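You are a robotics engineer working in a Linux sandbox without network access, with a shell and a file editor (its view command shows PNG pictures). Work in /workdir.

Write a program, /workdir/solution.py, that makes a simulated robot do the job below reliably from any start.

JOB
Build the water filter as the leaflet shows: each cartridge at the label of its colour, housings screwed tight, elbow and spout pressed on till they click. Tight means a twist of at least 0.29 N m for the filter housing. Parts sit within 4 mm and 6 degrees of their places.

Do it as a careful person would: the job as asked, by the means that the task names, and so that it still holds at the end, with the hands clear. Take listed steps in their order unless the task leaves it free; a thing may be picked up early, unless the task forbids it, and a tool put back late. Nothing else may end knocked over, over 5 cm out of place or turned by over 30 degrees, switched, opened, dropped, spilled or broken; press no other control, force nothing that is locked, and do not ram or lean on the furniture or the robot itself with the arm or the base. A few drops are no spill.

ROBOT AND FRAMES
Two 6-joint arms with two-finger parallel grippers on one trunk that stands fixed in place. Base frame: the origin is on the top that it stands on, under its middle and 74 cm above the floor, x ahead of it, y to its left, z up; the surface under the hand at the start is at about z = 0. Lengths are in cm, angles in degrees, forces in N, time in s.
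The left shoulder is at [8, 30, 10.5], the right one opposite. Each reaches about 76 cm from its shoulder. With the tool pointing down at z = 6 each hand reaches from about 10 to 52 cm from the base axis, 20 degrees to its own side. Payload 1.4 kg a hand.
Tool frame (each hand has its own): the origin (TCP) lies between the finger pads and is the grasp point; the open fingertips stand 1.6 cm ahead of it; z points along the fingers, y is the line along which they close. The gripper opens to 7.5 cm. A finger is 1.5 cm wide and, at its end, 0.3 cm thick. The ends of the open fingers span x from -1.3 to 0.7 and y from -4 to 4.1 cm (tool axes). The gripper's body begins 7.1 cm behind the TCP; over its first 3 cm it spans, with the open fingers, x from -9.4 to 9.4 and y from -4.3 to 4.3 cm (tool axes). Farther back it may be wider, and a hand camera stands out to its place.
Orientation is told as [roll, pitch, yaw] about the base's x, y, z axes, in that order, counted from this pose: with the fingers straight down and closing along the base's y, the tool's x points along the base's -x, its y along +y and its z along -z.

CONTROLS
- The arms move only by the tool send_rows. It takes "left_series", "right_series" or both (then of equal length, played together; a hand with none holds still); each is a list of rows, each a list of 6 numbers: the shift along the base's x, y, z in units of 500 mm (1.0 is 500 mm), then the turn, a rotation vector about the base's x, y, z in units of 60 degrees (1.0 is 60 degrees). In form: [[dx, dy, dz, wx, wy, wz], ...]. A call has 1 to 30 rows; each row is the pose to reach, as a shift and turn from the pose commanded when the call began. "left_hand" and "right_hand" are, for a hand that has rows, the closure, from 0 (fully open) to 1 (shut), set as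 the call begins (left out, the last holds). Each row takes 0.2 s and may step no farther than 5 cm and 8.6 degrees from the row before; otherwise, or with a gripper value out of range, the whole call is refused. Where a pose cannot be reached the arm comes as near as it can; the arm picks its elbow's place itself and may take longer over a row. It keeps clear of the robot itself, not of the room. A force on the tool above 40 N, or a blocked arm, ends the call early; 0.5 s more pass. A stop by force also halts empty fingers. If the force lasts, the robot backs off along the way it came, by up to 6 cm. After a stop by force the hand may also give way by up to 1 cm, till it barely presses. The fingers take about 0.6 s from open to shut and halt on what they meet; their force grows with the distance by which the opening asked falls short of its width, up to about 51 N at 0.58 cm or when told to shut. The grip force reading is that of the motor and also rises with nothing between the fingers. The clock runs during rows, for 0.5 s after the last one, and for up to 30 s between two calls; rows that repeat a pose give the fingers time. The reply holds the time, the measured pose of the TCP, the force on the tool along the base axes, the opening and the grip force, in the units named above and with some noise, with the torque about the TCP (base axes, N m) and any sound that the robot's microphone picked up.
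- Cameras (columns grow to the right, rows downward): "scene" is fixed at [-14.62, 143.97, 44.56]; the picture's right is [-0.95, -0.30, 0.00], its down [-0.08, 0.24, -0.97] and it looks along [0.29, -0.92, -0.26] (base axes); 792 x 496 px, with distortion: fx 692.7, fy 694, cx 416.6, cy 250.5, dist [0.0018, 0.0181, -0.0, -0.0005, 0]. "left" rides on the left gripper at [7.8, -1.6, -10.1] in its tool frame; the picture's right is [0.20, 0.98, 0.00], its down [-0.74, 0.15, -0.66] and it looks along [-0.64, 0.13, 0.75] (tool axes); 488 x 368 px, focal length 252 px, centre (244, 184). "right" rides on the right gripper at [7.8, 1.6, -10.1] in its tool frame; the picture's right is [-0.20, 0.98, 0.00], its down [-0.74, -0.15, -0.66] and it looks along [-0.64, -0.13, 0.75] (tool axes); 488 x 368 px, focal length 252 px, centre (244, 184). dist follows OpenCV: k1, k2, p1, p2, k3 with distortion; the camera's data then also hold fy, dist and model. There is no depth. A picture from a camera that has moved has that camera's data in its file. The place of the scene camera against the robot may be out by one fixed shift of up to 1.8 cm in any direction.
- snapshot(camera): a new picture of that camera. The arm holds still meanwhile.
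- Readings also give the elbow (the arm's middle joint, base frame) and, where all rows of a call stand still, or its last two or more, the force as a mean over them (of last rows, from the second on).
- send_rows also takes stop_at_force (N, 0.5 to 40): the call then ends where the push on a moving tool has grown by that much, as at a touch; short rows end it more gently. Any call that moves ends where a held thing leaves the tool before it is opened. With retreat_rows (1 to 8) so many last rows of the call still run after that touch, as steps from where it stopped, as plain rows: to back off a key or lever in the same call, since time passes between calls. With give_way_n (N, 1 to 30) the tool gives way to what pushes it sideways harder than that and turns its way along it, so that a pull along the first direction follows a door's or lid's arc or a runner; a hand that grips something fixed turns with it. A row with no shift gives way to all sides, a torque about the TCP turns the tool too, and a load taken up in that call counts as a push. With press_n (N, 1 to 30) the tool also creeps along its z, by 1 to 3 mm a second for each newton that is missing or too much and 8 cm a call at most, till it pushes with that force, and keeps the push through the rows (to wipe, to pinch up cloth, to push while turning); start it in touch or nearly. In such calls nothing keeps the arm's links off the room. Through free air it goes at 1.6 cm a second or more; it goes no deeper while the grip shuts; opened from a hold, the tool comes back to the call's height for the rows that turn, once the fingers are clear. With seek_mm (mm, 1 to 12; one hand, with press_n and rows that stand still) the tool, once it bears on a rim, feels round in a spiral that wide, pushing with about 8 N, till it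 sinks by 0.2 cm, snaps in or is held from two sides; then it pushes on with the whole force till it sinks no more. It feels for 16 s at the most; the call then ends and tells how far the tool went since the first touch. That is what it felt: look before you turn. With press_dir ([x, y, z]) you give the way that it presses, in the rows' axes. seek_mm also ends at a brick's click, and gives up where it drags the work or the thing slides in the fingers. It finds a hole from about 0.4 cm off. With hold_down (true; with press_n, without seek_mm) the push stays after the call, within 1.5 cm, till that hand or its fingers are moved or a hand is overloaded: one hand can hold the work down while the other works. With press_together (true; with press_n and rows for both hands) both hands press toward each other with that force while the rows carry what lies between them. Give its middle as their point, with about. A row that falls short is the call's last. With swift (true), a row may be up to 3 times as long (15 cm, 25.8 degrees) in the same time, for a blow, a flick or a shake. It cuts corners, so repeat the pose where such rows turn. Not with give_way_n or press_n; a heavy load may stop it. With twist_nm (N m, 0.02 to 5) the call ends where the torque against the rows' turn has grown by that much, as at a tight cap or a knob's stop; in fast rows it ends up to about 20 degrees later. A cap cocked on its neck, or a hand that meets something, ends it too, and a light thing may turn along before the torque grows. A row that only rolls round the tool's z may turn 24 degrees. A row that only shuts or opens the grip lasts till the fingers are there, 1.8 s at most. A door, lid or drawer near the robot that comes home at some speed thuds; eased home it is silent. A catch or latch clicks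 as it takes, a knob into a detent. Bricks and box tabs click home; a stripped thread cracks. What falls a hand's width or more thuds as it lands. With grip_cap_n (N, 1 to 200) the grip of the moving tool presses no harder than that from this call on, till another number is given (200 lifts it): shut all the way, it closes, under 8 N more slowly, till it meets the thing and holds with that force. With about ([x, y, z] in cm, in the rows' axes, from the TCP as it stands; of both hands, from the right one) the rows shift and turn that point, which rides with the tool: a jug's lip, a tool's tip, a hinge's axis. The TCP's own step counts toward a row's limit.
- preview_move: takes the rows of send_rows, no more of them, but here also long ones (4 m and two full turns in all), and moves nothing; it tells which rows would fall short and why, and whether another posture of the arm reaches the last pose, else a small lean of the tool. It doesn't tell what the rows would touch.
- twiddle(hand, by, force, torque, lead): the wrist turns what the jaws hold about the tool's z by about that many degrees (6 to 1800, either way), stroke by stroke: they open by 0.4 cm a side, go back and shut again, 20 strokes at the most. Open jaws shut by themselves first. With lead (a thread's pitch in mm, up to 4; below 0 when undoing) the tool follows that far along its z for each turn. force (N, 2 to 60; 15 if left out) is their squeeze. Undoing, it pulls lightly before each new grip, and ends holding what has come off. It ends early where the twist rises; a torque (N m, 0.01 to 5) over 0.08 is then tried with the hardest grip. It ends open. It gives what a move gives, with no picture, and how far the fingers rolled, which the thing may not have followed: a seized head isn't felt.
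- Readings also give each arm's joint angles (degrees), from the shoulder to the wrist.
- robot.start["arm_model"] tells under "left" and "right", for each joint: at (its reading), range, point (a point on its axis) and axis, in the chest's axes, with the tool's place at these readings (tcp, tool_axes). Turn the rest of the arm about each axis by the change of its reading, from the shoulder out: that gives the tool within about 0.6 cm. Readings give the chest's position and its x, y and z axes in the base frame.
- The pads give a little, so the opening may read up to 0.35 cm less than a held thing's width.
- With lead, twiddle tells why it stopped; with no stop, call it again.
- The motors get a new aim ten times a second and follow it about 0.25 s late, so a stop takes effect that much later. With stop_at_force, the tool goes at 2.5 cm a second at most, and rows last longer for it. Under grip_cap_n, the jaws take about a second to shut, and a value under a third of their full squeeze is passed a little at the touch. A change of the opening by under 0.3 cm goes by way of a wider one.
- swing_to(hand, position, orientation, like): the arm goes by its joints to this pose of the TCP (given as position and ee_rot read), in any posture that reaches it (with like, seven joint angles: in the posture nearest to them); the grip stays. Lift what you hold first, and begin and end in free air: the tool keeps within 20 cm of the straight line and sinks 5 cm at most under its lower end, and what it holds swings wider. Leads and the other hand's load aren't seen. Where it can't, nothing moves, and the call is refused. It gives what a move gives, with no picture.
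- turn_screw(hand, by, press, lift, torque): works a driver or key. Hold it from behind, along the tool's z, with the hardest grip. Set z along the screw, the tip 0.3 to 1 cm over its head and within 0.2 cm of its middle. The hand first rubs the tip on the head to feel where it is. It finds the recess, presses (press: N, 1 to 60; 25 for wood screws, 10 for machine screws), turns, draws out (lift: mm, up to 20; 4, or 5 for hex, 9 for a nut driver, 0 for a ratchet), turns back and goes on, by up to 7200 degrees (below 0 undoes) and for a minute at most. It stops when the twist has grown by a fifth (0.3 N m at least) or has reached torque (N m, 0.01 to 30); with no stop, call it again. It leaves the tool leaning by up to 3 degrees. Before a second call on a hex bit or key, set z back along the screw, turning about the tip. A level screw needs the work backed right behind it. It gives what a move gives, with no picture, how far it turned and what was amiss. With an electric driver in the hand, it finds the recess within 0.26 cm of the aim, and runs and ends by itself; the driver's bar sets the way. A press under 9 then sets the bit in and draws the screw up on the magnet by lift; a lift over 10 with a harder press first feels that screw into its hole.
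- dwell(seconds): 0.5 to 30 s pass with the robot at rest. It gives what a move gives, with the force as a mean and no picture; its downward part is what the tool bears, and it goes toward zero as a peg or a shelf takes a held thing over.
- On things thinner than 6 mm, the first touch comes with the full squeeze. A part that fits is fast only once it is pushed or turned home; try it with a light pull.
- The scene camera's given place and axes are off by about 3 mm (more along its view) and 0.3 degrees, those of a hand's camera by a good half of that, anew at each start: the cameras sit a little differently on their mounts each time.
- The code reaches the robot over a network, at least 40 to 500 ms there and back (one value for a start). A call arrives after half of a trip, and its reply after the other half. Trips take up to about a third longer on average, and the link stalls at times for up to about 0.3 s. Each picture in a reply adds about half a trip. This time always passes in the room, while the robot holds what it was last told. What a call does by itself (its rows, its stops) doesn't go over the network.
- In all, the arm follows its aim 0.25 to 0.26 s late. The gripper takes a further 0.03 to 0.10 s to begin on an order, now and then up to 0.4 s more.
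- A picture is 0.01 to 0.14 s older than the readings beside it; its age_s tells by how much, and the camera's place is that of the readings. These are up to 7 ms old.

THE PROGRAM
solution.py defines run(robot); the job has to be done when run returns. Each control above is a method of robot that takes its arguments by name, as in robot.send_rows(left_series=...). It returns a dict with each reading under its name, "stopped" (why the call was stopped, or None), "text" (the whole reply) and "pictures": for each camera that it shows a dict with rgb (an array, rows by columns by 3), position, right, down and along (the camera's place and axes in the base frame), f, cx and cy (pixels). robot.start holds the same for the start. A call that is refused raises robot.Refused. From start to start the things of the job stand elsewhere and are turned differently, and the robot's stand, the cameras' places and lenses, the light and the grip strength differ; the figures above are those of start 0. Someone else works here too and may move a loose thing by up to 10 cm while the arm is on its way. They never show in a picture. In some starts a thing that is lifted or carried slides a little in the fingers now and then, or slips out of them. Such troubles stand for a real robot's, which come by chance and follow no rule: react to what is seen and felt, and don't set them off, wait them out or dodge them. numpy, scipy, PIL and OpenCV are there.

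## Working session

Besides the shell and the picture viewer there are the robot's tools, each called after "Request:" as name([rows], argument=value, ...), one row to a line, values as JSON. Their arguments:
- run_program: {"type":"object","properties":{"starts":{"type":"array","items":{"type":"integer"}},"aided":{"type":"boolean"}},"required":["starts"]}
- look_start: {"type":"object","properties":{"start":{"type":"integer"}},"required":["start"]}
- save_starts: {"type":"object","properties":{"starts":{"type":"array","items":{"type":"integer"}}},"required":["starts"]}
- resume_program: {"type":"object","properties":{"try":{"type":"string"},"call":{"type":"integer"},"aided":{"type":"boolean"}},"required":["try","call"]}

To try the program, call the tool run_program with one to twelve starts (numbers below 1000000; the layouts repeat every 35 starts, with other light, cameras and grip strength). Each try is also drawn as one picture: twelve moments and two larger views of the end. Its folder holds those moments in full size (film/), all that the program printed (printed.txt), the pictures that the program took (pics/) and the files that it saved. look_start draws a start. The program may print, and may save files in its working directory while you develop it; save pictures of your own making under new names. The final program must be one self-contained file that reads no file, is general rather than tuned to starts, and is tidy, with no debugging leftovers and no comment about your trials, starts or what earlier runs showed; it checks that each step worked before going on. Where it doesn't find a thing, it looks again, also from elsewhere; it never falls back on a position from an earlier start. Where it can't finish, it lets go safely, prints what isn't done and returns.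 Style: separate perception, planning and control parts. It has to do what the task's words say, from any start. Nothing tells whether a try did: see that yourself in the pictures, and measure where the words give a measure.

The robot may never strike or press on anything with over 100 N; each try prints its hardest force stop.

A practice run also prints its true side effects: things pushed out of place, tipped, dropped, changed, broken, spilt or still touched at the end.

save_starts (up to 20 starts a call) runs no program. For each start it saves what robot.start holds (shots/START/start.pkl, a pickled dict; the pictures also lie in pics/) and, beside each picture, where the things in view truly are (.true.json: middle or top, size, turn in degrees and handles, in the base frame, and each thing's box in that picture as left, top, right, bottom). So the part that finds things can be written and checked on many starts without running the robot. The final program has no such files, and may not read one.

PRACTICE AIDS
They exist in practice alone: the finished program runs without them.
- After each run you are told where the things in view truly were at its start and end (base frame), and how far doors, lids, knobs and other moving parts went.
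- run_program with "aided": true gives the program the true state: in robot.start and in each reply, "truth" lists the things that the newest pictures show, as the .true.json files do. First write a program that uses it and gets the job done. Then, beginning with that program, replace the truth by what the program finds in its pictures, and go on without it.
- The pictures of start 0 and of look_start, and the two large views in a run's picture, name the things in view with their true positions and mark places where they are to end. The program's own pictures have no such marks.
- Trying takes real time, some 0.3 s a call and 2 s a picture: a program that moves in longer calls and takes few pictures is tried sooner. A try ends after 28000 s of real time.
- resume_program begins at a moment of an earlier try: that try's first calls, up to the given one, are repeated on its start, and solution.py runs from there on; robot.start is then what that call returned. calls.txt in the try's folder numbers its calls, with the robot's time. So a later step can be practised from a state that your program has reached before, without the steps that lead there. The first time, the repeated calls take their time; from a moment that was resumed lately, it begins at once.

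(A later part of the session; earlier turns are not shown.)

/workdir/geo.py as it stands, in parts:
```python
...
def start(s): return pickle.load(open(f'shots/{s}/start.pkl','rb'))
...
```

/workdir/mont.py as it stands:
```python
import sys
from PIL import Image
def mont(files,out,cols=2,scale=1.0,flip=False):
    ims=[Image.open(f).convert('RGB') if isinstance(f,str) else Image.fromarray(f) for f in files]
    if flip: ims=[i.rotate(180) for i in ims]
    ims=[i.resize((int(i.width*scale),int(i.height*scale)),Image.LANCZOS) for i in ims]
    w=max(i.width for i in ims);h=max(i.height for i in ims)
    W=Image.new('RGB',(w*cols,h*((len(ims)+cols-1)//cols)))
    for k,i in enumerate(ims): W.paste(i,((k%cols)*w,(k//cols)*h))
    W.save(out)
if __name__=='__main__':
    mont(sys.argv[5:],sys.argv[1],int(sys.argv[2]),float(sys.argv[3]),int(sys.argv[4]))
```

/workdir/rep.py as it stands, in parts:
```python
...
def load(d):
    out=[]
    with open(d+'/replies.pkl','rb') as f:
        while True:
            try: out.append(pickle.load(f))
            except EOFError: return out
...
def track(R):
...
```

```bash
cd /workdir && cat src/j_task.py hook.py explib.py exp2.py truthlib.py build.py lg tplan.py
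```

```text
from i_control import *
# ======================================================================================
# The job
# ======================================================================================

SQUEEZE = {SEAL: 5, WASHER: 15, CAP: 20, HOUSING: 200, ELBOW: 200, SPOUT: 200, **dict.fromkeys(CARTRIDGES, 30)}


class Builder:
    def __init__(self, robot):
        self.robot = robot
        chest = np.array(robot.start["chest position"])
        models = robot.start["arm_model"]
        self.arms = [Arm(side, chest + [*models[side]["point"][0][:2], models[side]["point"][1][2]]) for side in SIDES]
        self.world = World(self.arms)
        self.planner = Planner(self.world)
        self.driver = Driver(robot, self.arms)

    def view(self, arm=None):
        camera = arm.side if arm else "scene"
        return self.world.view(self.robot.snapshot(camera=camera)["pictures"][camera], arm)

    def go(self, arm, joints, opening=None):
        way = self.planner.route(arm, joints, max(arm.opening, opening or 0))
        self.driver.travel(arm, way, opening, 0.8 if self.world.load(arm) else 1.0)

    def make_way(self, arm):
        for other in self.arms:
            if other is not arm and joint_distance(other.joints, PARKED) > 5:
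                self.go(other, PARKED)

    def survey(self):
        world = self.world
        world.board = find_board(world.view(self.robot.start["pictures"]["scene"]))
        for arm in self.arms:
            self.go(arm, PARKED)
            self.driver.stay(arm, 0.3)
        views = []
        for arm, stops in self.planner.survey([self.view(arm) for arm in self.arms], 6).items():
            self.make_way(arm)
            for joints in stops:
                self.go(arm, joints)
                views.append(self.view(arm))
        calibrate_on_board(world, views)
        self.detect(views)
        chart(world, views, world.things)
        self.planner.uncharted = []

    def pick(self, thing, move):
        arm, grasp, driver = move.arm, move.grasp, self.driver
        hold = inverse(thing.pose) @ move.source
        self.make_way(arm)
        self.go(arm, arm.reach(move.source @ grasp.pose @ shift(-Z * grasp.standoff)), grasp.opening)
        for back in (1.0, 0.0):
            if not sight(self.world, self.view(arm), thing):
                raise Setback(f"the {thing.kind.name} isn't where it was")
            driver.settle(arm, thing.pose @ hold @ grasp.pose @ shift(-Z * back), 0.08 + 0.3 * back)
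        sight(self.world, self.view(arm), thing)
        driver.stay(arm, 0.0, grip_cap_n=SQUEEZE[thing.kind])
        seat = inverse(arm.pose) @ thing.pose @ hold
        seat[1, 3] = 0
        thing.host, thing.seat = arm, seat
        driver.glide(arm, shift(Z * 2.5) @ arm.pose, pace=0.3)
        if abs(arm.opening - grasp.width * thing.kind.squeezed) > 0.6 or not sight_held(self.world, self.view(arm), thing):
            raise Setback(f"the {thing.kind.name} isn't in the fingers")
import pickle, time, traceback, os
np.set_printoptions(precision=2, suppress=True, linewidth=200)
LOG = open('log.txt', 'w')
def log(*a):
    print(*a, file=LOG, flush=True)

class Tap:
    def __init__(self, robot, n=0):
        self._r = robot; self.start = robot.start; self.Refused = robot.Refused; self.n = n
        self.truth = robot.start.get('truth', []); self.alltruth = list(self.truth)
        self.f = open('replies.pkl', 'wb'); pickle.dump(('start', {}, robot.start), self.f)
    def __getattr__(self, name):
        def call(**k):
            self.n += 1
            try: r = getattr(self._r, name)(**k)
            except self.Refused as e:
                log(f'#{self.n} REFUSED', name, e); pickle.dump((name, k, str(e)), self.f); raise
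            rr = dict(r)
            if r.get('pictures'):
                rr['pictures'] = {c: {**p, 'rgb': cv2.imencode('.png', p['rgb'], [cv2.IMWRITE_PNG_COMPRESSION, 1])[1]} for c, p in r['pictures'].items()}
                self.truth = r.get('truth', []); self.alltruth += self.truth
            pickle.dump((name, k, rr), self.f); self.f.flush()
            if name != 'snapshot':
                s = k.get('hand') or ('left' if 'left_series' in k else 'right')
                extra = [l for l in r['text'].split('\n') if not l.startswith(('time', 'left_', 'right_', 'chest', 'left joints', 'right joints'))]
                log(f"#{self.n} t{r['time']:.0f} {name[:4]} {s[0]} n{len(k.get(s+'_series',[]))}", {a: b for a, b in k.items() if 'series' not in a} or '',
                    r[s+'_position'], 'F', r[s+'_ft_force'], 'T', r[s+'_ft_torque'], 'w', r[s+'_width'], r[s+'_gripper_force'], ' | '.join(extra))
            else: log(f'#{self.n} snap', k['camera'])
            return r
        return call

def true_of(truth, kind, near):
    T = [t for t in truth if KINDS.get(t['name']) is kind]
    return min(T, key=lambda t: norm(np.array(t['centre']) - near)) if T else None

OVER = []
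def overlay(view, fit, tag, crop=90):
    im = cv2.resize(view.rgb.clip(0, 255).astype(np.uint8), None, fx=2, fy=2, interpolation=cv2.INTER_CUBIC) if not hasattr(view, 'im') else view.im
    if fit.traces:
        v, t = fit.traces[0]; ok = (np.abs(t.gaps(v, fit.pose)) < 1) & (t.strengths > .3)
        for u, o in zip(view.project(carry(fit.pose, t.points)), ok):
            cv2.circle(im, (int(round(u[0] * 2 + .5)), int(round(u[1] * 2 + .5))), 1, (0, 255, 0) if o else (255, 0, 255), -1)
    view.im = im
    os.makedirs('ov', exist_ok=True)
    cv2.imwrite(f'ov/{TAP.n:04d}.jpg', im[::-1, ::-1, ::-1])

_refit = refit
def refit(world, view, thing, pose, *a, **k):
    fit = _refit(world, view, thing, pose, *a, **k)
    mid = place_of(fit.pose @ shift([-.59 * (thing.kind is ELBOW), -2.05 * (thing.kind is SPOUT), .2 if thing.kind is MANIFOLD else thing.kind.height / 2]))
    t = true_of(TAP.truth, thing.kind, mid)
    log(f'   fit {thing.kind.name} sup {fit.support:.2f} n {fit.count:.0f} moved', place_of(fit.pose - pose), f'turn {norm(turn_of(fit.pose @ inverse(pose))):.1f} tilt {angle_between(axis_of(fit.pose), Z):.1f} at', mid,
        *(['err', mid - t['centre'], 'ttilt', t['tilt'], 'tyaw', t['yaw'], t.get('foot_top_z')] if t else []))
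    overlay(view, fit, thing.kind.name)
    return fit

KIND_LIST = [BOARD, MANIFOLD, SEAL, WASHER, CAP, HOUSING, ELBOW, SPOUT, *CARTRIDGES]
class Pk(pickle.Pickler):
    def persistent_id(self, o):
        if isinstance(o, Kind): return ('k', o.name)
        if isinstance(o, type) and globals().get(o.__name__) is o and o.__name__ != 'Rotation': return ('c', o.__name__)
class Un(pickle.Unpickler):
    def persistent_load(self, p):
        return globals()[p[1]] if p[0] == 'c' else next(k for k in KIND_LIST if k.name == p[1])

class Dev(Builder):
    def __init__(self, robot, state=None):
        global TAP
        st = Un(open(state, 'rb')).load() if state else None
        TAP = Tap(robot, st['n'] if st else 0)
        if st:
            self.robot = TAP; self.world = st['world']; self.arms = self.world.arms
            self.planner = Planner(self.world); self.planner.uncharted = []
            self.driver = Driver(TAP, self.arms); self.driver.__dict__.update(st.get('drv', {}))
        else:
            Builder.__init__(self, TAP)
    def save(self, tag):
        log(f'=== SAVE {tag} call {TAP.n} cpu {time.process_time():.0f}')
        Pk(open(f'state_{TAP.n}.pkl', 'wb')).dump(dict(n=TAP.n, world=self.world, drv={k: getattr(self.driver, k) for k in ('command', 'lag', 'droop')}))
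    def detect_true(self, views):
        W = self.world
        for t in TAP.alltruth + globals().get('EXTRA', []):
            k = KINDS.get(t['name'])
            if k:
                p = true_pose(t, place_of(W.board.pose))
                if all(norm(place_of(p - o.pose)) > 1 for o in W.things):
                    W.things.append(Thing(k, W.landmark(k, p)))
                    if k is MANIFOLD: W.manifold = W.things[-1]
        log('things', len(W.things))
def place(self, thing, step, move, seat):
    arm, grasp, driver, world = move.arm, move.grasp, self.driver, self.world
    def tool_at(height):
        return world.manifold.pose @ shift(Z * height) @ seat @ inverse(thing.seat)
    def rel(): return step_of(inverse(world.manifold.pose @ step.seat) @ thing.pose)[:3]
    self.go(arm, arm.reach(tool_at(step.entry + 2)))
    for height in (step.entry + 0.9, step.entry + 0.3, None):
        view = self.view(arm)
        sight_held(world, view, thing); sight(world, view, world.manifold)
        log('  rel', rel())
        if height: driver.settle(arm, tool_at(height), 0.15, place_of(thing.seat))
    h = step.entry + 0.3
    low = grasp.drop - (0.8 if thing.kind in (CAP, HOUSING) else 0)
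    while h > low + 0.01:
        h = max(low, h - (2.0 if 4.5 < h < step.entry - 1.5 else 0.5))
        st = driver.follow(arm, driver.line(arm, tool_at(h)), pace=0.3, stop_at_force=15)
        log(f'  down h {h:.2f} rel', rel())
        if st or rel()[2] > h + 0.3: break
    view = self.view(arm); sight_held(world, view, thing); log('  rel', rel())
    self.save('down ' + thing.kind.name)
    if thing.kind in (ELBOW, SPOUT):
        for f in (8, 15, 22, 30):
            driver.stay(arm, None, 6, press_n=f, press_dir=[0, 0, -1]); log('  pressed rel', rel())
            if 'click' in driver.reply['text']: break
        view = self.view(arm); sight_held(world, view, thing); log('  rel', rel())
        driver.glide(arm, shift(Z * .05) @ arm.pose)
    driver.stay(arm, grasp.opening)
    thing.host, thing.seat = Landmark(thing.pose, thing.pose, leash(thing.kind, thing.pose, [.5, .5, .5, 3, 3, 5])), np.eye(4)
    driver.glide(arm, arm.pose @ shift(-Z * grasp.standoff))
    view = self.view(arm)
    fit = refit(world, view, thing, thing.pose, thing.host.stiffness, 1.0)
    thing.rest_on(world.manifold, fit.pose); log('  placed rel', rel())

def screw(self, thing):
    driver, world = self.driver, self.world
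    arm, grasp, first, last, door = self.planner.strokes(thing)
    log('strokes', arm.side, first, last, door, angle_between(axis_of(grasp.pose), -Z))
    self.make_way(arm)
    tool = lambda a: thing.pose @ turn(Z, a) @ grasp.pose
    self.go(arm, arm.reach(tool(door) @ shift(-Z * 4)), grasp.opening)
    driver.glide(arm, tool(door)); a = door
    for k in range(9):
        driver.travel(arm, arm.reach(tool(np.linspace(a, first, 20)))); driver.settle(arm, tool(first), .15)
        self.save('stroke')
        driver.stay(arm, 0.0, grip_cap_n=200)
        a = first; st = None
        while a > last + 10 and not st:
            b = max(last, a - 60)
            st = driver.send(arm, about(place_of(thing.pose), turn(Z, np.linspace(0, b - a, 9)[1:])) @ driver.command[arm], twist_nm=0.45, **(dict(press_n=3, press_dir=[0, 0, -1]) if k < 2 else {})); a = b
            log('   z', arm.pose[2, 3].round(2), 'angle', heading((inverse(thing.pose) @ arm.pose @ inverse(grasp.pose))[:, 0]).round(1))
        if st:
            for i in range(5):
                driver.send(arm, about(place_of(thing.pose), turn(Z, np.array([-1, -2, -2, -2.]))) @ driver.command[arm])
                log('   z', arm.pose[2, 3].round(2), 'angle', heading((inverse(thing.pose) @ arm.pose @ inverse(grasp.pose))[:, 0]).round(1))
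                if driver.torque(arm)[2] > .55: break
            st = driver.torque(arm)[2] > .3
        a = first + wrap(heading((inverse(thing.pose) @ arm.pose @ inverse(grasp.pose))[:, 0]) - first + 90) - 90
        driver.stay(arm, grasp.width + 1.2)
        self.view(arm); log('  truth', true_of(TAP.truth, MANIFOLD, thing.middle), true_of(TAP.truth, HOUSING, thing.middle))
        if st: break
    driver.travel(arm, arm.reach(tool(np.linspace(a, door, 20))))
    driver.glide(arm, arm.pose @ shift(-Z * 4), grasp.opening)
def do(B, st):
    log('=====', st.kind.name)
    m, th = min(((B.planner.transfer(t, st), t) for t in B.world.loose(st.kind)), key=lambda x: x[0].cost)
    log('move', m.arm.side, angle_between(axis_of(m.grasp.pose), -Z), m.cost)
    if m.cost > 99: return
    seat = inverse(B.world.manifold.pose) @ m.target
    B.pick(th, m); B.save('picked')
    place(B, th, st, m, seat); B.save('placed')
    return th
def run(robot):
    global EXTRA
    Dev.detect = Dev.detect_true; S = leaflet_steps()
    B = Dev(robot)
    y = true_of(TAP.truth, MANIFOLD, 0)['centre'][1]
    e = {16: ([42.5, 28.9, 2.4], -46, [44.7, -3.7, 7.1], 71), 11: ([50.5, 26.1, 2.4], -95, [47.9, -9.7, 7.1], 145), -14: ([47.6, -1.1, 2.4], 14, [44.8, -28.8, 7.1], -82)}.get(y)
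    EXTRA = [dict(name='inlet elbow', centre=e[0], yaw=e[1], tilt=0), dict(name='swan-neck spout', centre=e[2], yaw=e[3], tilt=0)] if e else []
    B.survey(); B.save('survey')
    try:
        for st in {16: S[15:] + S[0:15:3], 11: S[15:] + S[1:15:3], -14: S[15:] + S[2:15:3]}.get(y, S[2:15:3]):
            th = do(B, st)
            if st.kind is HOUSING:
                th.seat = shift([st.seat[0, 3], 0, 1.1]); screw(B, th); B.save('screwed')
    except Exception:
        log(traceback.format_exc()); print(traceback.format_exc()[-300:])
KINDS={'filter manifold':MANIFOLD,'housing seal':SEAL,'cartridge washer':WASHER,'centring cap':CAP,'filter housing':HOUSING,'inlet elbow':ELBOW,'swan-neck spout':SPOUT,**{f'{c} filter cartridge':k for c,k in zip(('cream','black','orange'),CARTRIDGES)}}
def true_pose(t,board,k90=0):
    k=KINDS[t['name']]; c=np.array(t['centre'],float); R=turn(Z,t['yaw'])
    if t['tilt']>60: R=R@turn(Z,90*k90)@turn(Y,90)
    elif t['tilt']:
        d=c-board; out=X*np.sign(d[0]) if abs(abs(d[0])-15.5)<abs(abs(d[1])-41) else Y*np.sign(d[1])
        R=turn(np.cross(Z,out),t['tilt'])@R
    return shift(c)@R@shift([.59*(k is ELBOW),2.05*(k is SPOUT),-.2 if k is MANIFOLD else -k.height/2])
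import sys,re,glob
names=[f for f in sorted(glob.glob('src/*.py'),key=lambda f:f.replace('c_vision','c1'))]
mods=[f[4:-3] for f in names]
out=[]
for f in names+sys.argv[1:]:
    s=open(f).read()
    s=''.join(l for l in s.splitlines(True) if not any(l.startswith(f'from {m} import') for m in mods))
    out.append(s.strip('\n'))
open('solution.py','w').write('\n\n\n'.join(out)+'\n')
compile(open('solution.py').read(),'solution.py','exec')
#!/bin/bash
# lg run from to : compact log
sed -n "/$2/,/${3:-NOEND}/p" runs/$1/log.txt | grep -v ' snap ' | sed "s/send //; s/'//g; s/  */ /g; s/\(hand: 0\...\)[0-9]*/\1/; s/, /,/g; s/the commanded pose is now the measured one/CM/; s/press_dir: \[0,0,-1\]//; s/ at \[[^]]*\]//" | cut -c1-${W:-200}
from dev import *
import geo,time
exec(open('truthlib.py').read())
def mkworld(s):
    rng=np.random.default_rng(s)
    W=World(mkarms()); x0,y0=geo.anchor(s); B=shift([x0-9.5,y0,0]); W.board=Thing(BOARD,Landmark(B,B,np.eye(6)))
    T=[t for t in geo.truth(s) if t['name'] in KINDS]; N=[t['name'] for t in T]
    if 'inlet elbow' not in N: T.append(dict(name='inlet elbow',centre=[x0+2,y0+14,2.4],yaw=rng.uniform(-180,180),tilt=0))
    if 'swan-neck spout' not in N: T.append(dict(name='swan-neck spout',centre=[x0,y0-14.5,7.05],yaw=-90,tilt=0))
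    for t in T:
        k=KINDS[t['name']]; th=Thing(k,W.landmark(k,true_pose(t,B[:3,3]))); W.things.append(th)
        if k is MANIFOLD: W.manifold=th
    for a in W.arms: a.joints=PARKED.copy()
    return W
if __name__=='__main__':
  for s in map(int,sys.argv[1:]):
    W=mkworld(s); P=Planner(W); P.uncharted=[]; o=[]; t0=time.time()
    for st in leaflet_steps():
        L=W.loose(st.kind)
        if not L: th=Thing(st.kind,W.manifold,st.seat); W.things.append(th); continue
        m,th=min(((P.transfer(t,st),t) for t in L),key=lambda x:x[0].cost)
        if m.cost>99:
            m,th=min(((P.detour(t,st),t) for t in L),key=lambda x:x[0].cost)
            if m.cost<99:
                o.append(f"({m.arm.side[0]}{angle_between(axis_of(m.grasp.pose),-Z):.0f}>{m.target[0,3]:.0f},{m.target[1,3]:.0f})"); th.host=W.landmark(th.kind,m.target); m=P.transfer(th,st)
        tilt=angle_between(axis_of(m.grasp.pose),-Z)
        o.append(f"{st.kind.name[:2]}:{m.arm.side[0]}{tilt:.0f}/{m.cost:.0f}" if m.cost<99 else f"{st.kind.name[:2].upper()}!"+('src' if min(c for c,_ in P.options(th,P.alike(th.kind,th.pose),2.5).values())>99 else '')+('dst' if min(c for c,_ in P.options(th,P.alike(th.kind,W.manifold.pose@st.seat),st.entry+2,True).values())>99 else ''))
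        if m.cost<99:
            try:
                a=m.arm
                for b in W.arms:
                    if b is not a: b.joints=PARKED.copy()
                P.route(a,a.reach(m.source@m.grasp.pose@shift(-Z*m.grasp.standoff)),m.grasp.opening)
                a.joints=a.reach(shift(Z*2.5)@m.source@m.grasp.pose); th.host,th.seat=a,inverse(m.grasp.pose)
                P.route(a,a.reach(shift(Z*(st.entry+2))@m.target@m.grasp.pose),m.grasp.width)
                a.joints=a.reach(m.target@m.grasp.pose@shift(-Z*m.grasp.standoff))
            except Setback as e: o.append('NOROUTE')
        th.host,th.seat=W.manifold,st.seat
        if st.kind is HOUSING:
            try: a,g,a0,a1=P.strokes(th); o.append(f"[{a.side[0]}{angle_between(axis_of(g.pose),-Z):.0f} {a0-a1:.0f}]")
            except Setback: o.append('[NONE]')
    print(s,f'{time.time()-t0:.0f}s',' '.join(o))
```

```bash
cd /workdir
cat dump2.py; python dump2.py | head -80; W=220 ./lg 010_start12 '===== spout' '===== washer' | head -70
```

```text
import json,sys,glob
for s in range(40):
    d=json.load(open(f'shots/{s}/pics/000_scene.true.json'))
    c=json.load(open(f'shots/{s}/pics/000_scene.json'))
    o=[]
    for t in sorted(d['things'],key=lambda t:t['name']):
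        n=t['name']
        ab={'filter manifold':'M','housing seal':'S','cartridge washer':'W','cream filter cartridge':'Cc','black filter cartridge':'Cb','orange filter cartridge':'Co','centring cap':'cap','filter housing':'H','inlet elbow':'E'}.get(n,n)
        if ab in 'SW' and t['tilt']==0: 
            if any(x.startswith(ab+'(') for x in o): continue
        o.append(f"{ab}({t['centre'][0]:.0f},{t['centre'][1]:.0f}"+(f" y{t['yaw']:.0f}" if ab in('M','E') or t['tilt']>20 or len(ab)>3 else '')+(f" T{t['tilt']}" if t['tilt'] else '')+')')
    print(s,[round(x) for x in c['position']],round(c['f']),' '.join(o))
0 [-15, 144, 45] 693 Cb(42,63 y0 T90) W(45,24) cap(12,20) cap(29,-22) cap(50,-10) Cc(33,55) H(17,-9 T9) H(31,-8) H(47,-18) M(34,16 y-90) S(26,40) Co(26,57)
1 [6, -9, 107] 468 Cb(41,40) W(45,14) cap(15,-10) cap(16,-1) cap(59,-20) Cc(29,39) H(35,-22) H(37,-31 T2) H(44,-17) M(34,6 y-90) S(26,30) Co(22,37)
2 [5, 68, 96] 420 Cb(45,56) W(45,24) cap(26,-8) cap(23,-21) cap(43,-23) Cc(23,62 y0 T90) H(12,-11) H(34,-11) H(44,-14) M(24,15 y117) S(26,40) Co(28,52)
3 [-24, 94, 105] 693 Cb(44,50) W(45,18) cap(11,-2) cap(44,-27) cap(37,-12) Cc(32,44) H(23,-24) H(37,-23) H(59,-16) M(28,11 y-89) S(26,34) E(50,24 y-95) Co(14,41)
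4 [-20, 99, 106] 693 Cb(33,60) W(40,24) cap(28,-3) cap(40,-21) cap(16,-5) Cc(26,53) H(18,-20) H(29,-17) H(55,-14 y91 T90) M(24,19 y-90) S(20,40) Co(11,40)
5 [-36, 119, 55] 693 Cb(51,48 y91 T90) W(40,24) cap(19,-6) cap(36,-24) cap(43,-12) Cc(28,53) H(11,-8) H(25,-20) H(30,-8) M(22,16 y104) S(20,40) Co(21,56)
6 [8, 1, 111] 553 W(45,18) cap(12,14) cap(24,-2) cap(26,-17) Cc(32,48) H(7,-12) H(35,-25) H(46,-12) M(35,10 y-88) S(26,34) E(48,26 y-176) Co(24,50)
7 [-14, 7, 148] 693 Cb(50,44 y172 T90) W(45,4) cap(24,-15) cap(14,-15) cap(24,-1) Cc(38,27) H(21,-43) H(36,-30) H(45,-31) M(34,-4 y-90) S(26,20) Co(22,30)
8 [-9, 109, 44] 693 Cb(56,41) W(45,24) cap(23,12) cap(7,-10) cap(50,-21) Cc(41,48) H(21,-7) H(34,-20) H(50,-13) M(34,16 y-90) S(26,40) Co(28,64)
9 [-13, 37, 141] 693 Cb(39,40) W(45,14) cap(21,6) cap(39,-24) cap(49,-20) Cc(31,40) H(24,-26) H(38,-32) H(48,-31) M(34,6 y-90) S(35,30) E(50,18 y12) Co(35,51)
10 [-31, 112, 92] 693 Cb(49,53 y174 T90) W(45,14) cap(40,5) cap(42,-33) cap(10,-12) Cc(34,53 y-174 T90) H(27,-28) H(35,-20) H(45,-20) M(16,12 y-178 T1) S(26,30) Co(29,41)
11 [4, 67, 90] 596 Cb(54,40) W(45,-4) cap(27,-26) cap(16,-16) cap(53,-30 T11) Cc(45,43 y-172 T90) H(25,-43) H(38,-33) H(49,-42) M(34,-4 y-90) S(26,20) E(46,12 y105) Co(26,34)
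12 [-3, 35, 97] 693 Cb(51,20) W(45,-6) cap(24,-30) cap(18,-12 T10) cap(10,-46) Cc(41,26) H(26,-54) H(30,-44) H(48,-49) M(34,-14 y-90) S(26,10) Co(33,25)
13 [-8, 7, 106] 638 Cb(44,40) W(40,14) cap(20,-20) cap(39,-19) cap(34,-33) Cc(37,45) H(25,-33) H(30,-24) H(33,-7) M(16,7 y-96 T4) S(20,30) E(42,23 y92)
14 [-28, -40, 86] 693 Cb(50,52 y-6 T90) W(45,14) cap(40,-31) cap(14,-7) cap(25,-1) Cc(25,41) H(24,-21) H(34,-19) H(46,-17) M(34,6 y-90) S(26,30) Co(13,23)
15 [-16, -30, 97] 693 Cb(46,62 y161 T90) W(40,24) cap(15,1) cap(46,-17 T18) cap(19,11) Cc(24,53) H(12,-12 T8) H(29,-22) H(30,-13) M(28,16 y-90) S(20,40) Co(28,65)
16 [-34, 65, 111] 693 Cb(42,37) W(40,14) cap(12,4) cap(18,15) cap(41,-25) Cc(26,38) H(11,-18) H(30,-17) H(32,-33) M(28,6 y-90) S(20,30) Co(13,36 T16)
17 [-15, 38, 88] 693 Cb(36,25) W(45,-6) cap(37,-53) cap(13,-18) cap(45,-40) Cc(26,22) H(14,-48) H(34,-44) H(45,-48) M(34,-14 y-90) S(26,10) Co(12,-2)
18 [10, -4, 109] 497 Cb(42,22) W(45,-6) cap(22,-31) cap(14,-13) cap(14,-42) Cc(32,25) H(29,-53) H(38,-45) H(55,-42) M(34,-14 y-90) S(26,10) Co(14,23 y85 T90)
19 [-54, 114, 46] 693 Cb(47,43) W(45,18) cap(10,-3) cap(22,3) cap(42,-27) Cc(37,42) H(20,-20) H(32,-25) H(47,-19) M(34,11 y-90) S(26,34) Co(31,49)
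20 [-9, -28, 94] 573 Cb(48,50) W(45,24) cap(20,7) cap(11,-2) cap(41,-24) Cc(29,64) H(25,-19) H(44,-11) H(62,-10) M(31,18 y89) S(26,40) Co(21,55)
21 [-35, 69, 77] 692 Cb(52,39 y95 T90) W(40,18) cap(16,7) cap(43,-28) cap(19,-2) Cc(37,59 y0 T90) H(13,-21 T12) H(23,-22) H(42,-18) M(28,11 y-90) S(20,34) Co(28,57 y-2 T90)
22 [-63, 173, 141] 693 Cb(40,48) W(45,24) cap(27,-6) cap(12,-0) cap(48,-6) Cc(37,55) H(27,-21) H(37,-14) H(47,-19) M(25,16 y85) S(26,40) Co(16,39)
23 [-10, -26, 89] 638 Cb(48,52) W(45,24) cap(30,-19) cap(23,14) cap(57,-10) Cc(36,54) H(22,-22) H(34,-6) H(43,-15) M(34,16 y-90) S(26,40) Co(28,49)
24 [-73, 166, 142] 693 Cb(57,52 y-81 T90) W(45,24) cap(43,-13) cap(38,17) cap(26,-9) Cc(32,64) H(4,-10) H(29,-16) H(38,-24) M(25,15 y-104) S(26,40) Co(24,46)
25 [-32, 25, 146] 693 Cb(47,63 y-2 T90) W(45,24) cap(9,9) cap(49,-23) cap(48,-6) Cc(40,55) H(30,-22) H(32,-11) H(41,-22) M(34,16 y-90) S(26,40) Co(15,50 y85 T90)
26 [3, 37, 98] 642 Cb(46,14) W(45,-16) cap(17,-45) cap(14,-52) cap(39,-47) Cc(35,12) H(26,-54) H(32,-62) H(44,-62) M(34,-24 y-90) S(26,-0) Co(12,7)
27 [-18, 32, 141] 693 Cb(55,50) W(45,24) cap(14,15) cap(23,-23) cap(57,-10) Cc(24,64 y-171 T90) H(23,-13) H(36,-24) H(43,-7) M(34,16 y-90) S(26,40) Co(28,48)
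28 [12, 25, 108] 486 Cb(44,55) W(45,24) cap(21,-3) cap(19,11 T12) cap(62,-9) Cc(32,52) H(25,-12) H(44,-13) H(49,-22) M(34,16 y-90) S(26,40) Co(12,40)
29 [-32, 131, 136] 693 Cb(42,53) W(45,24) cap(19,21 T12) cap(48,-22) cap(6,11) Cc(34,46) H(25,-5) H(35,-10) H(40,-21) M(34,16 y-90) S(26,40) Co(28,56)
30 [-21, -32, 86] 615 Cb(57,43) W(45,24) cap(14,5) cap(49,-19) cap(13,-6) Cc(37,52) H(14,-15 y-99 T90) H(39,-19) H(44,-9) M(30,17 y-93) S(26,40) E(50,26 y175)
31 [-15, -7, 137] 693 Cb(47,46) W(45,18) cap(23,21) cap(24,-14) cap(18,-1 T10) Cc(38,45) H(20,-22) H(30,-29) H(47,-22) M(34,11 y-90) S(26,34) Co(22,43)
32 [-17, -27, 94] 693 Cb(41,47) W(40,24) cap(35,-23) cap(39,-4) cap(19,14) Cc(29,63 y179 T90) H(12,-6 T8) H(29,-8) H(37,-14) M(28,16 y-90) S(20,40) Co(10,49 y-84 T90)
33 [-16, -39, 88] 583 Cb(56,33) W(45,14) cap(27,-32) cap(12,-11) cap(40,-15) Cc(43,39) H(23,-13) H(36,-29) H(46,-29) M(34,6 y-90) S(26,30) Co(36,46)
34 [-17, -22, 100] 693 Cb(35,63 y-2 T90) W(45,24) cap(33,-8) cap(10,13) cap(60,-14) Cc(40,52) H(15,-12) H(33,-18) H(42,-18) M(34,16 y-90) S(26,40) E(49,31 y49)
35 [-17, -27, 96] 693 W(45,24) cap(12,20) cap(29,-22) cap(50,-10) H(17,-9 T9) H(31,-8) H(47,-18) M(34,16 y-90) S(26,40) E(43,33 y-17) Co(26,57) swan-neck spout(45,2 y-90)
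36 [9, 7, 109] 492 Cb(41,40) W(45,14) cap(15,-10) cap(16,-1) cap(59,-20) Cc(29,39) H(35,-22) H(37,-31 T1) H(44,-17) M(34,6 y-90) S(26,30) E(49,22 y158)
37 [-19, 75, 79] 504 Cb(45,56) W(45,24) cap(26,-8) cap(23,-21) cap(43,-23) Cc(23,62 y0 T90) H(12,-11) H(34,-11) H(44,-14) M(24,15 y117) S(26,40) Co(28,52)
38 [-32, 124, 43] 693 Cb(44,50) W(45,18) cap(11,-2) cap(44,-27) cap(37,-12) Cc(32,44) H(23,-24) H(37,-23) H(59,-16) M(28,11 y-89) S(26,34) Co(14,41)
39 [-8, 72, 85] 554 Cb(33,60) W(40,24) cap(28,-3) cap(40,-21) cap(16,-5) Cc(26,53) H(18,-20) H(29,-17) H(55,-14 y91 T90) M(24,19 y-90) S(20,40) E(36,31 y25) Co(11,40)
===== spout
move right 14.999999999999996 1.0594671272767173
#33 t73 r n18 {right_hand: 0.67} [45.33,-28.82,15.28] F [4.1,0.3,2.4] T [-0.03,0.05,-0.04] w 2.45 0.0 
 fit spout sup 0.66 n 70 moved [ 0.03 0.15 -0.09] turn 0.7 tilt 0.6
#35 t75 r n6 [46.26,-28.54,12.12] F [0.6,0.4,1.8] T [-0.01,0.03,-0.03] w 2.45 0.1 
 fit spout sup 0.66 n 71 moved [ 0.09 0.13 -0.02] turn 0.9 tilt 0.6
#37 t77 r n4 [46.54,-28.44,11.0] F [-0.1,0.0,1.4] T [-0.01,0.04,-0.03] w 2.45 0.1 
#38 t78 r n2 [46.51,-28.47,10.89] F [-0.3,-0.2,0.9] T [-0.03,0.05,-0.06] w 2.45 0.0 
 fit spout sup 0.66 n 69 moved [ 0.07 0.11 -0.03] turn 0.3 tilt 0.5
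#40 t80 r n3 {grip_cap_n: 200,right_hand: 1.0} [46.52,-28.48,10.83] F [-2.3,-0.6,-0.3] T [0.02,0.03,0.02] w 0.72 51.2 
#41 t82 r n5 [46.48,-28.48,13.02] F [-4.0,-0.6,-2.7] T [0.0,-0.08,-0.05] w 0.72 50.9 
 fit spout sup 0.74 n 53 moved [-0.07 0.07 0. ] turn 2.1 tilt 1.6
=== SAVE picked call 42 cpu 4
#43 t86 r n19 [32.9,-28.28,17.63] F [2.3,0.0,0.5] T [0.0,0.08,0.02] w 0.72 51.3 
 fit spout sup 0.70 n 50 moved [-0.16 -0.1 0.02] turn 1.5 tilt 1.9
 fit manifold sup 0.66 n 82 moved [ 0.14 -0.01 0.05] turn 0.2 tilt 0.3 err [ 0.41 -0.06 0.09] ttilt 0 tyaw -90.0 [0.7,7.5]
 rel [ 0.11 -0.44 3.51]
#45 t88 r n4 [33.03,-28.42,16.58] F [2.5,0.9,1.3] T [-0.04,0.05,-0.04] w 0.72 51.5 
 fit spout sup 0.72 n 51 moved [-0.01 0.01 0.02] turn 0.1 tilt 0.6
 fit manifold sup 0.71 n 92 moved [ 0.11 -0.05 0.09] turn 0.1 tilt 0.2 err [ 0.39 -0.09 0.14] ttilt 0 tyaw -90.0 [0.7,7.5]
 rel [-0.03 -0.17 2.46]
#47 t90 r n3 [33.08,-28.44,15.96] F [3.0,0.8,0.5] T [-0.01,0.04,-0.04] w 0.72 50.7 
 fit spout sup 0.71 n 50 moved [-0.02 -0.02 -0. ] turn 0.3 tilt 0.6
 fit manifold sup 0.66 n 84 moved [ 0.07 -0.03 0.04] turn 0.1 tilt 0.2 err [ 0.36 -0.07 0.1 ] ttilt 0 tyaw -90.0 [0.7,7.5]
 rel [ 0.04 -0.12 1.85]
#49 t92 r n3 {stop_at_force: 15} [33.05,-28.43,15.58] F [2.3,-0.3,0.1] T [0.01,0.02,0.11] w 0.72 50.9 
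 down h 1.48 rel [ 0.04 -0.11 1.48]
#50 t93 r n3 {stop_at_force: 15} [33.08,-28.44,15.03] F [2.1,0.6,-0.2] T [-0.03,0.04,0.01] w 0.72 51.4 
 down h 0.98 rel [ 0.05 -0.08 0.93]
#51 t94 r n3 {stop_at_force: 15} [33.05,-28.45,14.5] F [2.2,0.4,1.1] T [-0.01,0.07,0.01] w 0.72 50.8 
 down h 0.48 rel [ 0.06 -0.1 0.4 ]
#52 t95 r n2 {stop_at_force: 15} [33.1,-28.41,14.36] F [3.3,0.7,3.4] T [-0.12,0.18,0.04] w 0.72 51.0 heard: snap
 down h 0.00 rel [0. 0.02 0.27]
 fit spout sup 0.69 n 50 moved [0.09 0. 0. ] turn 1.2 tilt 1.3
 rel [0. 0.11 0.27]
=== SAVE down spout call 53 cpu 4
#54 t98 r n6 {press_n: 8,} [33.29,-28.39,14.31] F [1.2,1.7,8.6] T [-0.37,0.25,-0.06] w 0.72 50.7 
 pressed rel [-0.05 0.59 0.26]
#55 t100 r n6 {press_n: 15,} [33.29,-28.38,14.24] F [-1.1,1.8,13.6] T [-0.37,0.24,-0.09] w 0.73 50.8 
 pressed rel [-0.07 0.83 0.23]
#56 t102 r n6 {press_n: 22,} [33.32,-28.38,14.17] F [-3.4,1.0,20.0] T [-0.38,0.18,-0.08] w 0.73 51.0 
 pressed rel [-0.07 1.13 0.22]
#57 t103 r n6 {press_n: 30,} [33.25,-28.38,13.73] F [-7.3,2.2,26.5] T [-0.49,0.12,-0.12] w 0.73 50.9 
 pressed rel [-0.09 1.26 -0.18]
 fit spout sup 0.54 n 41 moved [-0.1 -0.06 -0.02] turn 3.1 tilt 8.3
 rel [-0.03 1.16 -0.2 ]
#59 t105 r n2 [33.38,-28.38,13.86] F [-6.8,1.2,23.1] T [-0.51,0.1,-0.15] w 0.73 50.6 
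#60 t106 r n3 {right_hand: 0.67} [32.96,-28.39,10.76] F [-1.4,0.2,5.6] T [-0.02,0.09,-0.03] w 2.45 0.1 
#61 t108 r n5 [31.37,-28.41,11.56] F [-1.0,0.3,-1.7] T [0.04,-0.03,0.03] w 2.45 0.0 
 fit spout sup 0.48 n 52 moved [-0.22 0.18 0.1 ] turn 1.6 tilt 2.9
 placed rel [-0.17 -0.09 -3.21]
=== SAVE placed call 62 cpu 4
===== seal
move right 0.0 1.0107234160784409
#63 t112 r n21 {right_hand: 0.01} [38.49,-16.31,17.64] F [2.6,2.2,0.3] T [-0.03,0.01,0.04] w 7.44 0.1 heard: pop | stops so far: 1,the hardest at 40 N | stopped in row 13 (right hand): the force on the tool passed its li
Traceback (most recent call last):
 File "solution.py",line 1716,in run
 th = do(B,st)
 File "solution.py",line 1703,in do
 B.pick(th,m); B.save(picked)
 ~~~~~~^^^^^^^
 File "solution.py",line 1517,in pick
 self.go(arm,arm.reach(move.source @ grasp.pose @ shift(-Z * grasp.standoff)),grasp.opening)
 ~~~~~~~^^^^^^^^^^^^^^^^^^^^^^^^^^^^^^^^^^^^^^^^^^^^^^^^^^^^^^^^^^^^^^^^^^^^^^^^^^^^^^^^^^^^^^
 File "solution.py",line 1489,in go
 self.driver.travel(arm,way,opening,0.8 if self.world.load(arm) else 1.0)
 ~~~~~~~~~~~~~~~~~~^^^^^^^^^^^^^^^^^^^^^^^^^^^^^^^^^^^^^^^^^^^^^^^^^^^^^^^^^
 File "solution.py",line 1439,in travel
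 raise Setback(f"the {arm.side} arm was stopped: {self.reply[stopped]}")
<run_path>.Setback: the right arm was stopped: stopped in row 13 (right hand): the force on the tool passed its limit at 40 N (the readings are from after the stop); CM
```

View /workdir/start0/pics/000_scene.png

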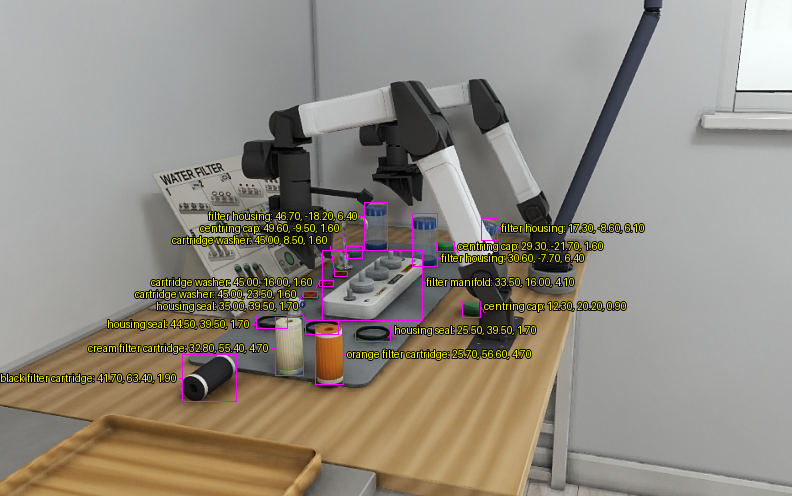

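```bash
cd /workdir && grep -h -o "[^|]*out of reach.*" runs/*/log.txt | cut -c1-420 | sed 's/.*w [0-9.]* [0-9.]* //' | head -4; grep -h -o "stopped in.*" runs/*/log.txt | sed 's/[0-9.]\+/N/g' | sort | uniq -c; grep -h -o "heard: [^|]*" runs/*/log.txt | sort | uniq -c; ls runs; cat dev.py rep.py sub.py geo.py
```

```text
right hand out of reach, approached as far as the arm can: row 14 (row 14: joint 4 at its end (1 is at the shoulder); short by 0.2 cm and 4.0 degrees)
left hand out of reach, approached as far as the arm can: row 7 (row 7: joint 4 at its end (1 is at the shoulder); short by 3.4 cm and 4.0 degrees)
left hand out of reach, approached as far as the arm can: row 10 (row 10: joint 4 at its end (1 is at the shoulder); short by 0.2 cm and 3.0 degrees)
      1 stopped in row N (left hand): the force on the tool passed its limit at N N (the readings are from after the stop); the commanded pose is now the measured one
      1 stopped in row N (left hand): the torque grew by the amount asked; the commanded pose is now the measured one
      2 stopped in row N (right hand): the force on the tool passed its limit at N N (the readings are from after the stop); the commanded pose is now the measured one
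      1 stopped in row N (right hand): the torque grew by the amount asked; the commanded pose is now the measured one
      1 heard: pop 
      2 heard: snap
003_start0
004_start0
004_start10
004_start2
004_start21
005_start23
005_start34
005_start35
006_start12
006_start19
006_start8
007_start12
007_start19
007_start8
007_start9
008_start8
009_start12
009_start19
009_start8
010_start12
010_start19
010_start8
import sys; sys.path.insert(0,'/workdir/src')
import pickle, glob, json
from j_task import *
from mont import mont
np.set_printoptions(precision=2,suppress=True,linewidth=170)
def tpose(t):
    return shift(t['centre'])@turn(Z,t['yaw'])
def draw(view,items,scale=2,crop=None,flip=True):
    im=cv2.resize(view.rgb.clip(0,255).astype(np.uint8),None,fx=scale,fy=scale,interpolation=cv2.INTER_CUBIC)
    allp=[]
    for pts,col in items:
        if len(pts)==0: continue
        uv=view.project(pts) if pts.shape[-1]==3 else pts
        allp.append(uv)
        for u in uv: cv2.circle(im,(int(round((u[0]+.5)*scale-.5)),int(round((u[1]+.5)*scale-.5))),1,col,-1)
    if crop:
        c=(np.clip(allp[0].mean(0),crop,view.size-crop)*scale).astype(int) if allp else (view.size*scale//2).astype(int); r=int(crop*scale)
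        im=im[c[1]-r:c[1]+r,c[0]-r:c[0]+r]
    return np.ascontiguousarray(im[::-1,::-1] if flip and view.arm else im)
def fitpts(f,k=0):
    if not f.traces: return []
    v,t=f.traces[k]; g=np.abs(t.gaps(v,f.pose)); ok=(g<1)&(t.strengths>.3); P=carry(f.pose,t.points)
    return [(P[ok],(0,255,0)),(P[~ok],(255,0,255))]

def mkarms(): return [Arm(s,[6,30*k,10.5]) for s,k in SIDES.items()]
def setread(arms,r):
    for a in arms:
        P=shift(r[a.side+'_position']); P[:3,:3]=Rotation.from_euler('xyz',r[a.side+'_ee_rot'],degrees=True).as_matrix(); a.joints=a.read_joints(P@DOWN); a.opening=r[a.side+'_width']
from dev import *
def load(d):
    out=[]
    with open(d+'/replies.pkl','rb') as f:
        while True:
            try: out.append(pickle.load(f))
            except EOFError: return out
def rpose(r,s):
    P=shift(r[s+'_position']); P[:3,:3]=Rotation.from_euler('xyz',r[s+'_ee_rot'],degrees=True).as_matrix(); return P@DOWN
def track(R):
    A={a.side:a for a in mkarms()}; cmd={s:rpose(R[0][2],s) for s in A}; o=[]
    for i,(n,k,r) in enumerate(R):
        if n!='send_rows' or isinstance(r,str): continue
        for s in A:
            if s+'_series' in k:
                row=np.array(k[s+'_series'][-1]); c=turn(row[3:]*60)@cmd[s]; c[:3,3]=cmd[s][:3,3]+row[:3]*50; cmd[s]=c
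                o.append((i,s,len(k[s+'_series']),A[s].read_joints(c),A[s].read_joints(rpose(r,s)),k,r))
        if r['stopped']: cmd={s:rpose(r,s) for s in A}
    return o
if __name__=='__main__':
    for d in sys.argv[2:]:
        last={}
        for i,s,n,c,q,k,r in track(load(d)):
            if s in last and i>=int(sys.argv[1]): print(i,s[0],n,'dcmd',c-last[s][0],'dq',q-last[s][1],'lag',c-q)
            last[s]=c,q
def sub(f,*pairs):
    s=open(f).read()
    for a,b in zip(pairs[::2],pairs[1::2]):
        assert a in s,(f,a); s=s.replace(a,b)
    open(f,'w').write(s)
def cut(f,a,b,new):
    s=open(f).read(); i=s.index(a); j=s.index(b,i+1) if b else len(s)
    open(f,'w').write(s[:i]+new+s[j:])
import numpy as np, cv2, pickle, json
def project(pic,P):
    d=np.asarray(P,float)-pic['position']; z=d@pic['along']; x=d@pic['right']/z; y=d@pic['down']/z
    if pic.get('dist') is not None:
        k1,k2,p1,p2,k3=pic['dist']; r=x*x+y*y; g=1+r*(k1+r*(k2+r*k3))
        x,y=x*g+2*p1*x*y+p2*(r+2*x*x),y*g+p1*(r+2*y*y)+2*p2*x*y
    return np.stack([pic['f']*x+pic['cx'],pic.get('fy',pic['f'])*y+pic['cy']],-1),z
def ortho(pic,xr,yr,z,res):
    xs=np.arange(xr[1],xr[0],-1/res); ys=np.arange(yr[1],yr[0],-1/res)
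    P=np.stack([*np.meshgrid(xs,ys,indexing='ij'),np.full((len(xs),len(ys)),z)],-1)
    uv,d=project(pic,P); uv[d<0]=-9
    return cv2.remap(pic['rgb'],uv.astype(np.float32),None,cv2.INTER_CUBIC)
def truth(s): return json.load(open(f'shots/{s}/pics/000_scene.true.json'))['things']
def start(s): return pickle.load(open(f'shots/{s}/start.pkl','rb'))
def anchor(s):
    T=truth(s); return [t for t in T if 'washer' in t['name']][0]['centre'][0],[t for t in T if 'seal' in t['name']][0]['centre'][1]-23.5
```

```bash
cd /workdir && cat > t12.py <<'EOF'
from rep import *
import geo
print(geo.start(0)['arm_model']['left']['range'])
mx=0
for d in sorted(glob.glob('runs/0[01][06789]*')):
    try: R=load(d)
    except Exception as e: continue
    T=track(R)
    for j,(i,s,n,c,q,k,r) in enumerate(T):
        if 'out of reach' in r['text']:
            print(d,i,n,'cmd',c,'q',q, r['text'].split('row ')[1][:3])
            for (i2,s2,n2,c2,q2,k2,r2) in T[j+1:j+3]: print('    ',i2,s2,c2,q2)
            break
        if 'press_n' in k: break
        mx=max(mx,c[3])
print(mx)
EOF
python t12.py
```

```text
[[-148.0, 173.0], [-88.0, 118.0], [0.0, 0.0], [2.0, 175.0], [-88.0, 88.0], [2.0, 178.0], [-118.0, 118.0]]
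runs/009_start12 213 15 cmd [ 26.81  12.46  75.82  91.24  15.27 -80.43] q [ 27.14   9.35  79.51  87.45  13.93 -73.46] 14 
     214 right [ 28.94  13.03  85.5   83.28  16.07 -80.99] [ 29.01  10.19  88.02  80.39  14.48 -73.95]
     215 right [ 28.63  13.22  84.7   83.83  16.43 -80.99] [ 28.82  10.48  88.01  80.36  15.07 -74.03]
runs/009_start19 181 13 cmd [-45.25  28.32  53.1   93.62  12.06 -64.14] q [-22.04 -17.24  84.63  87.44   6.24 -30.53] 7 (
runs/009_start8 212 13 cmd [-27.54  10.43  72.5   94.05  11.78 -80.95] q [-27.74   5.33  77.87  87.66   9.1  -64.25] 10 
87.61380070007084
```

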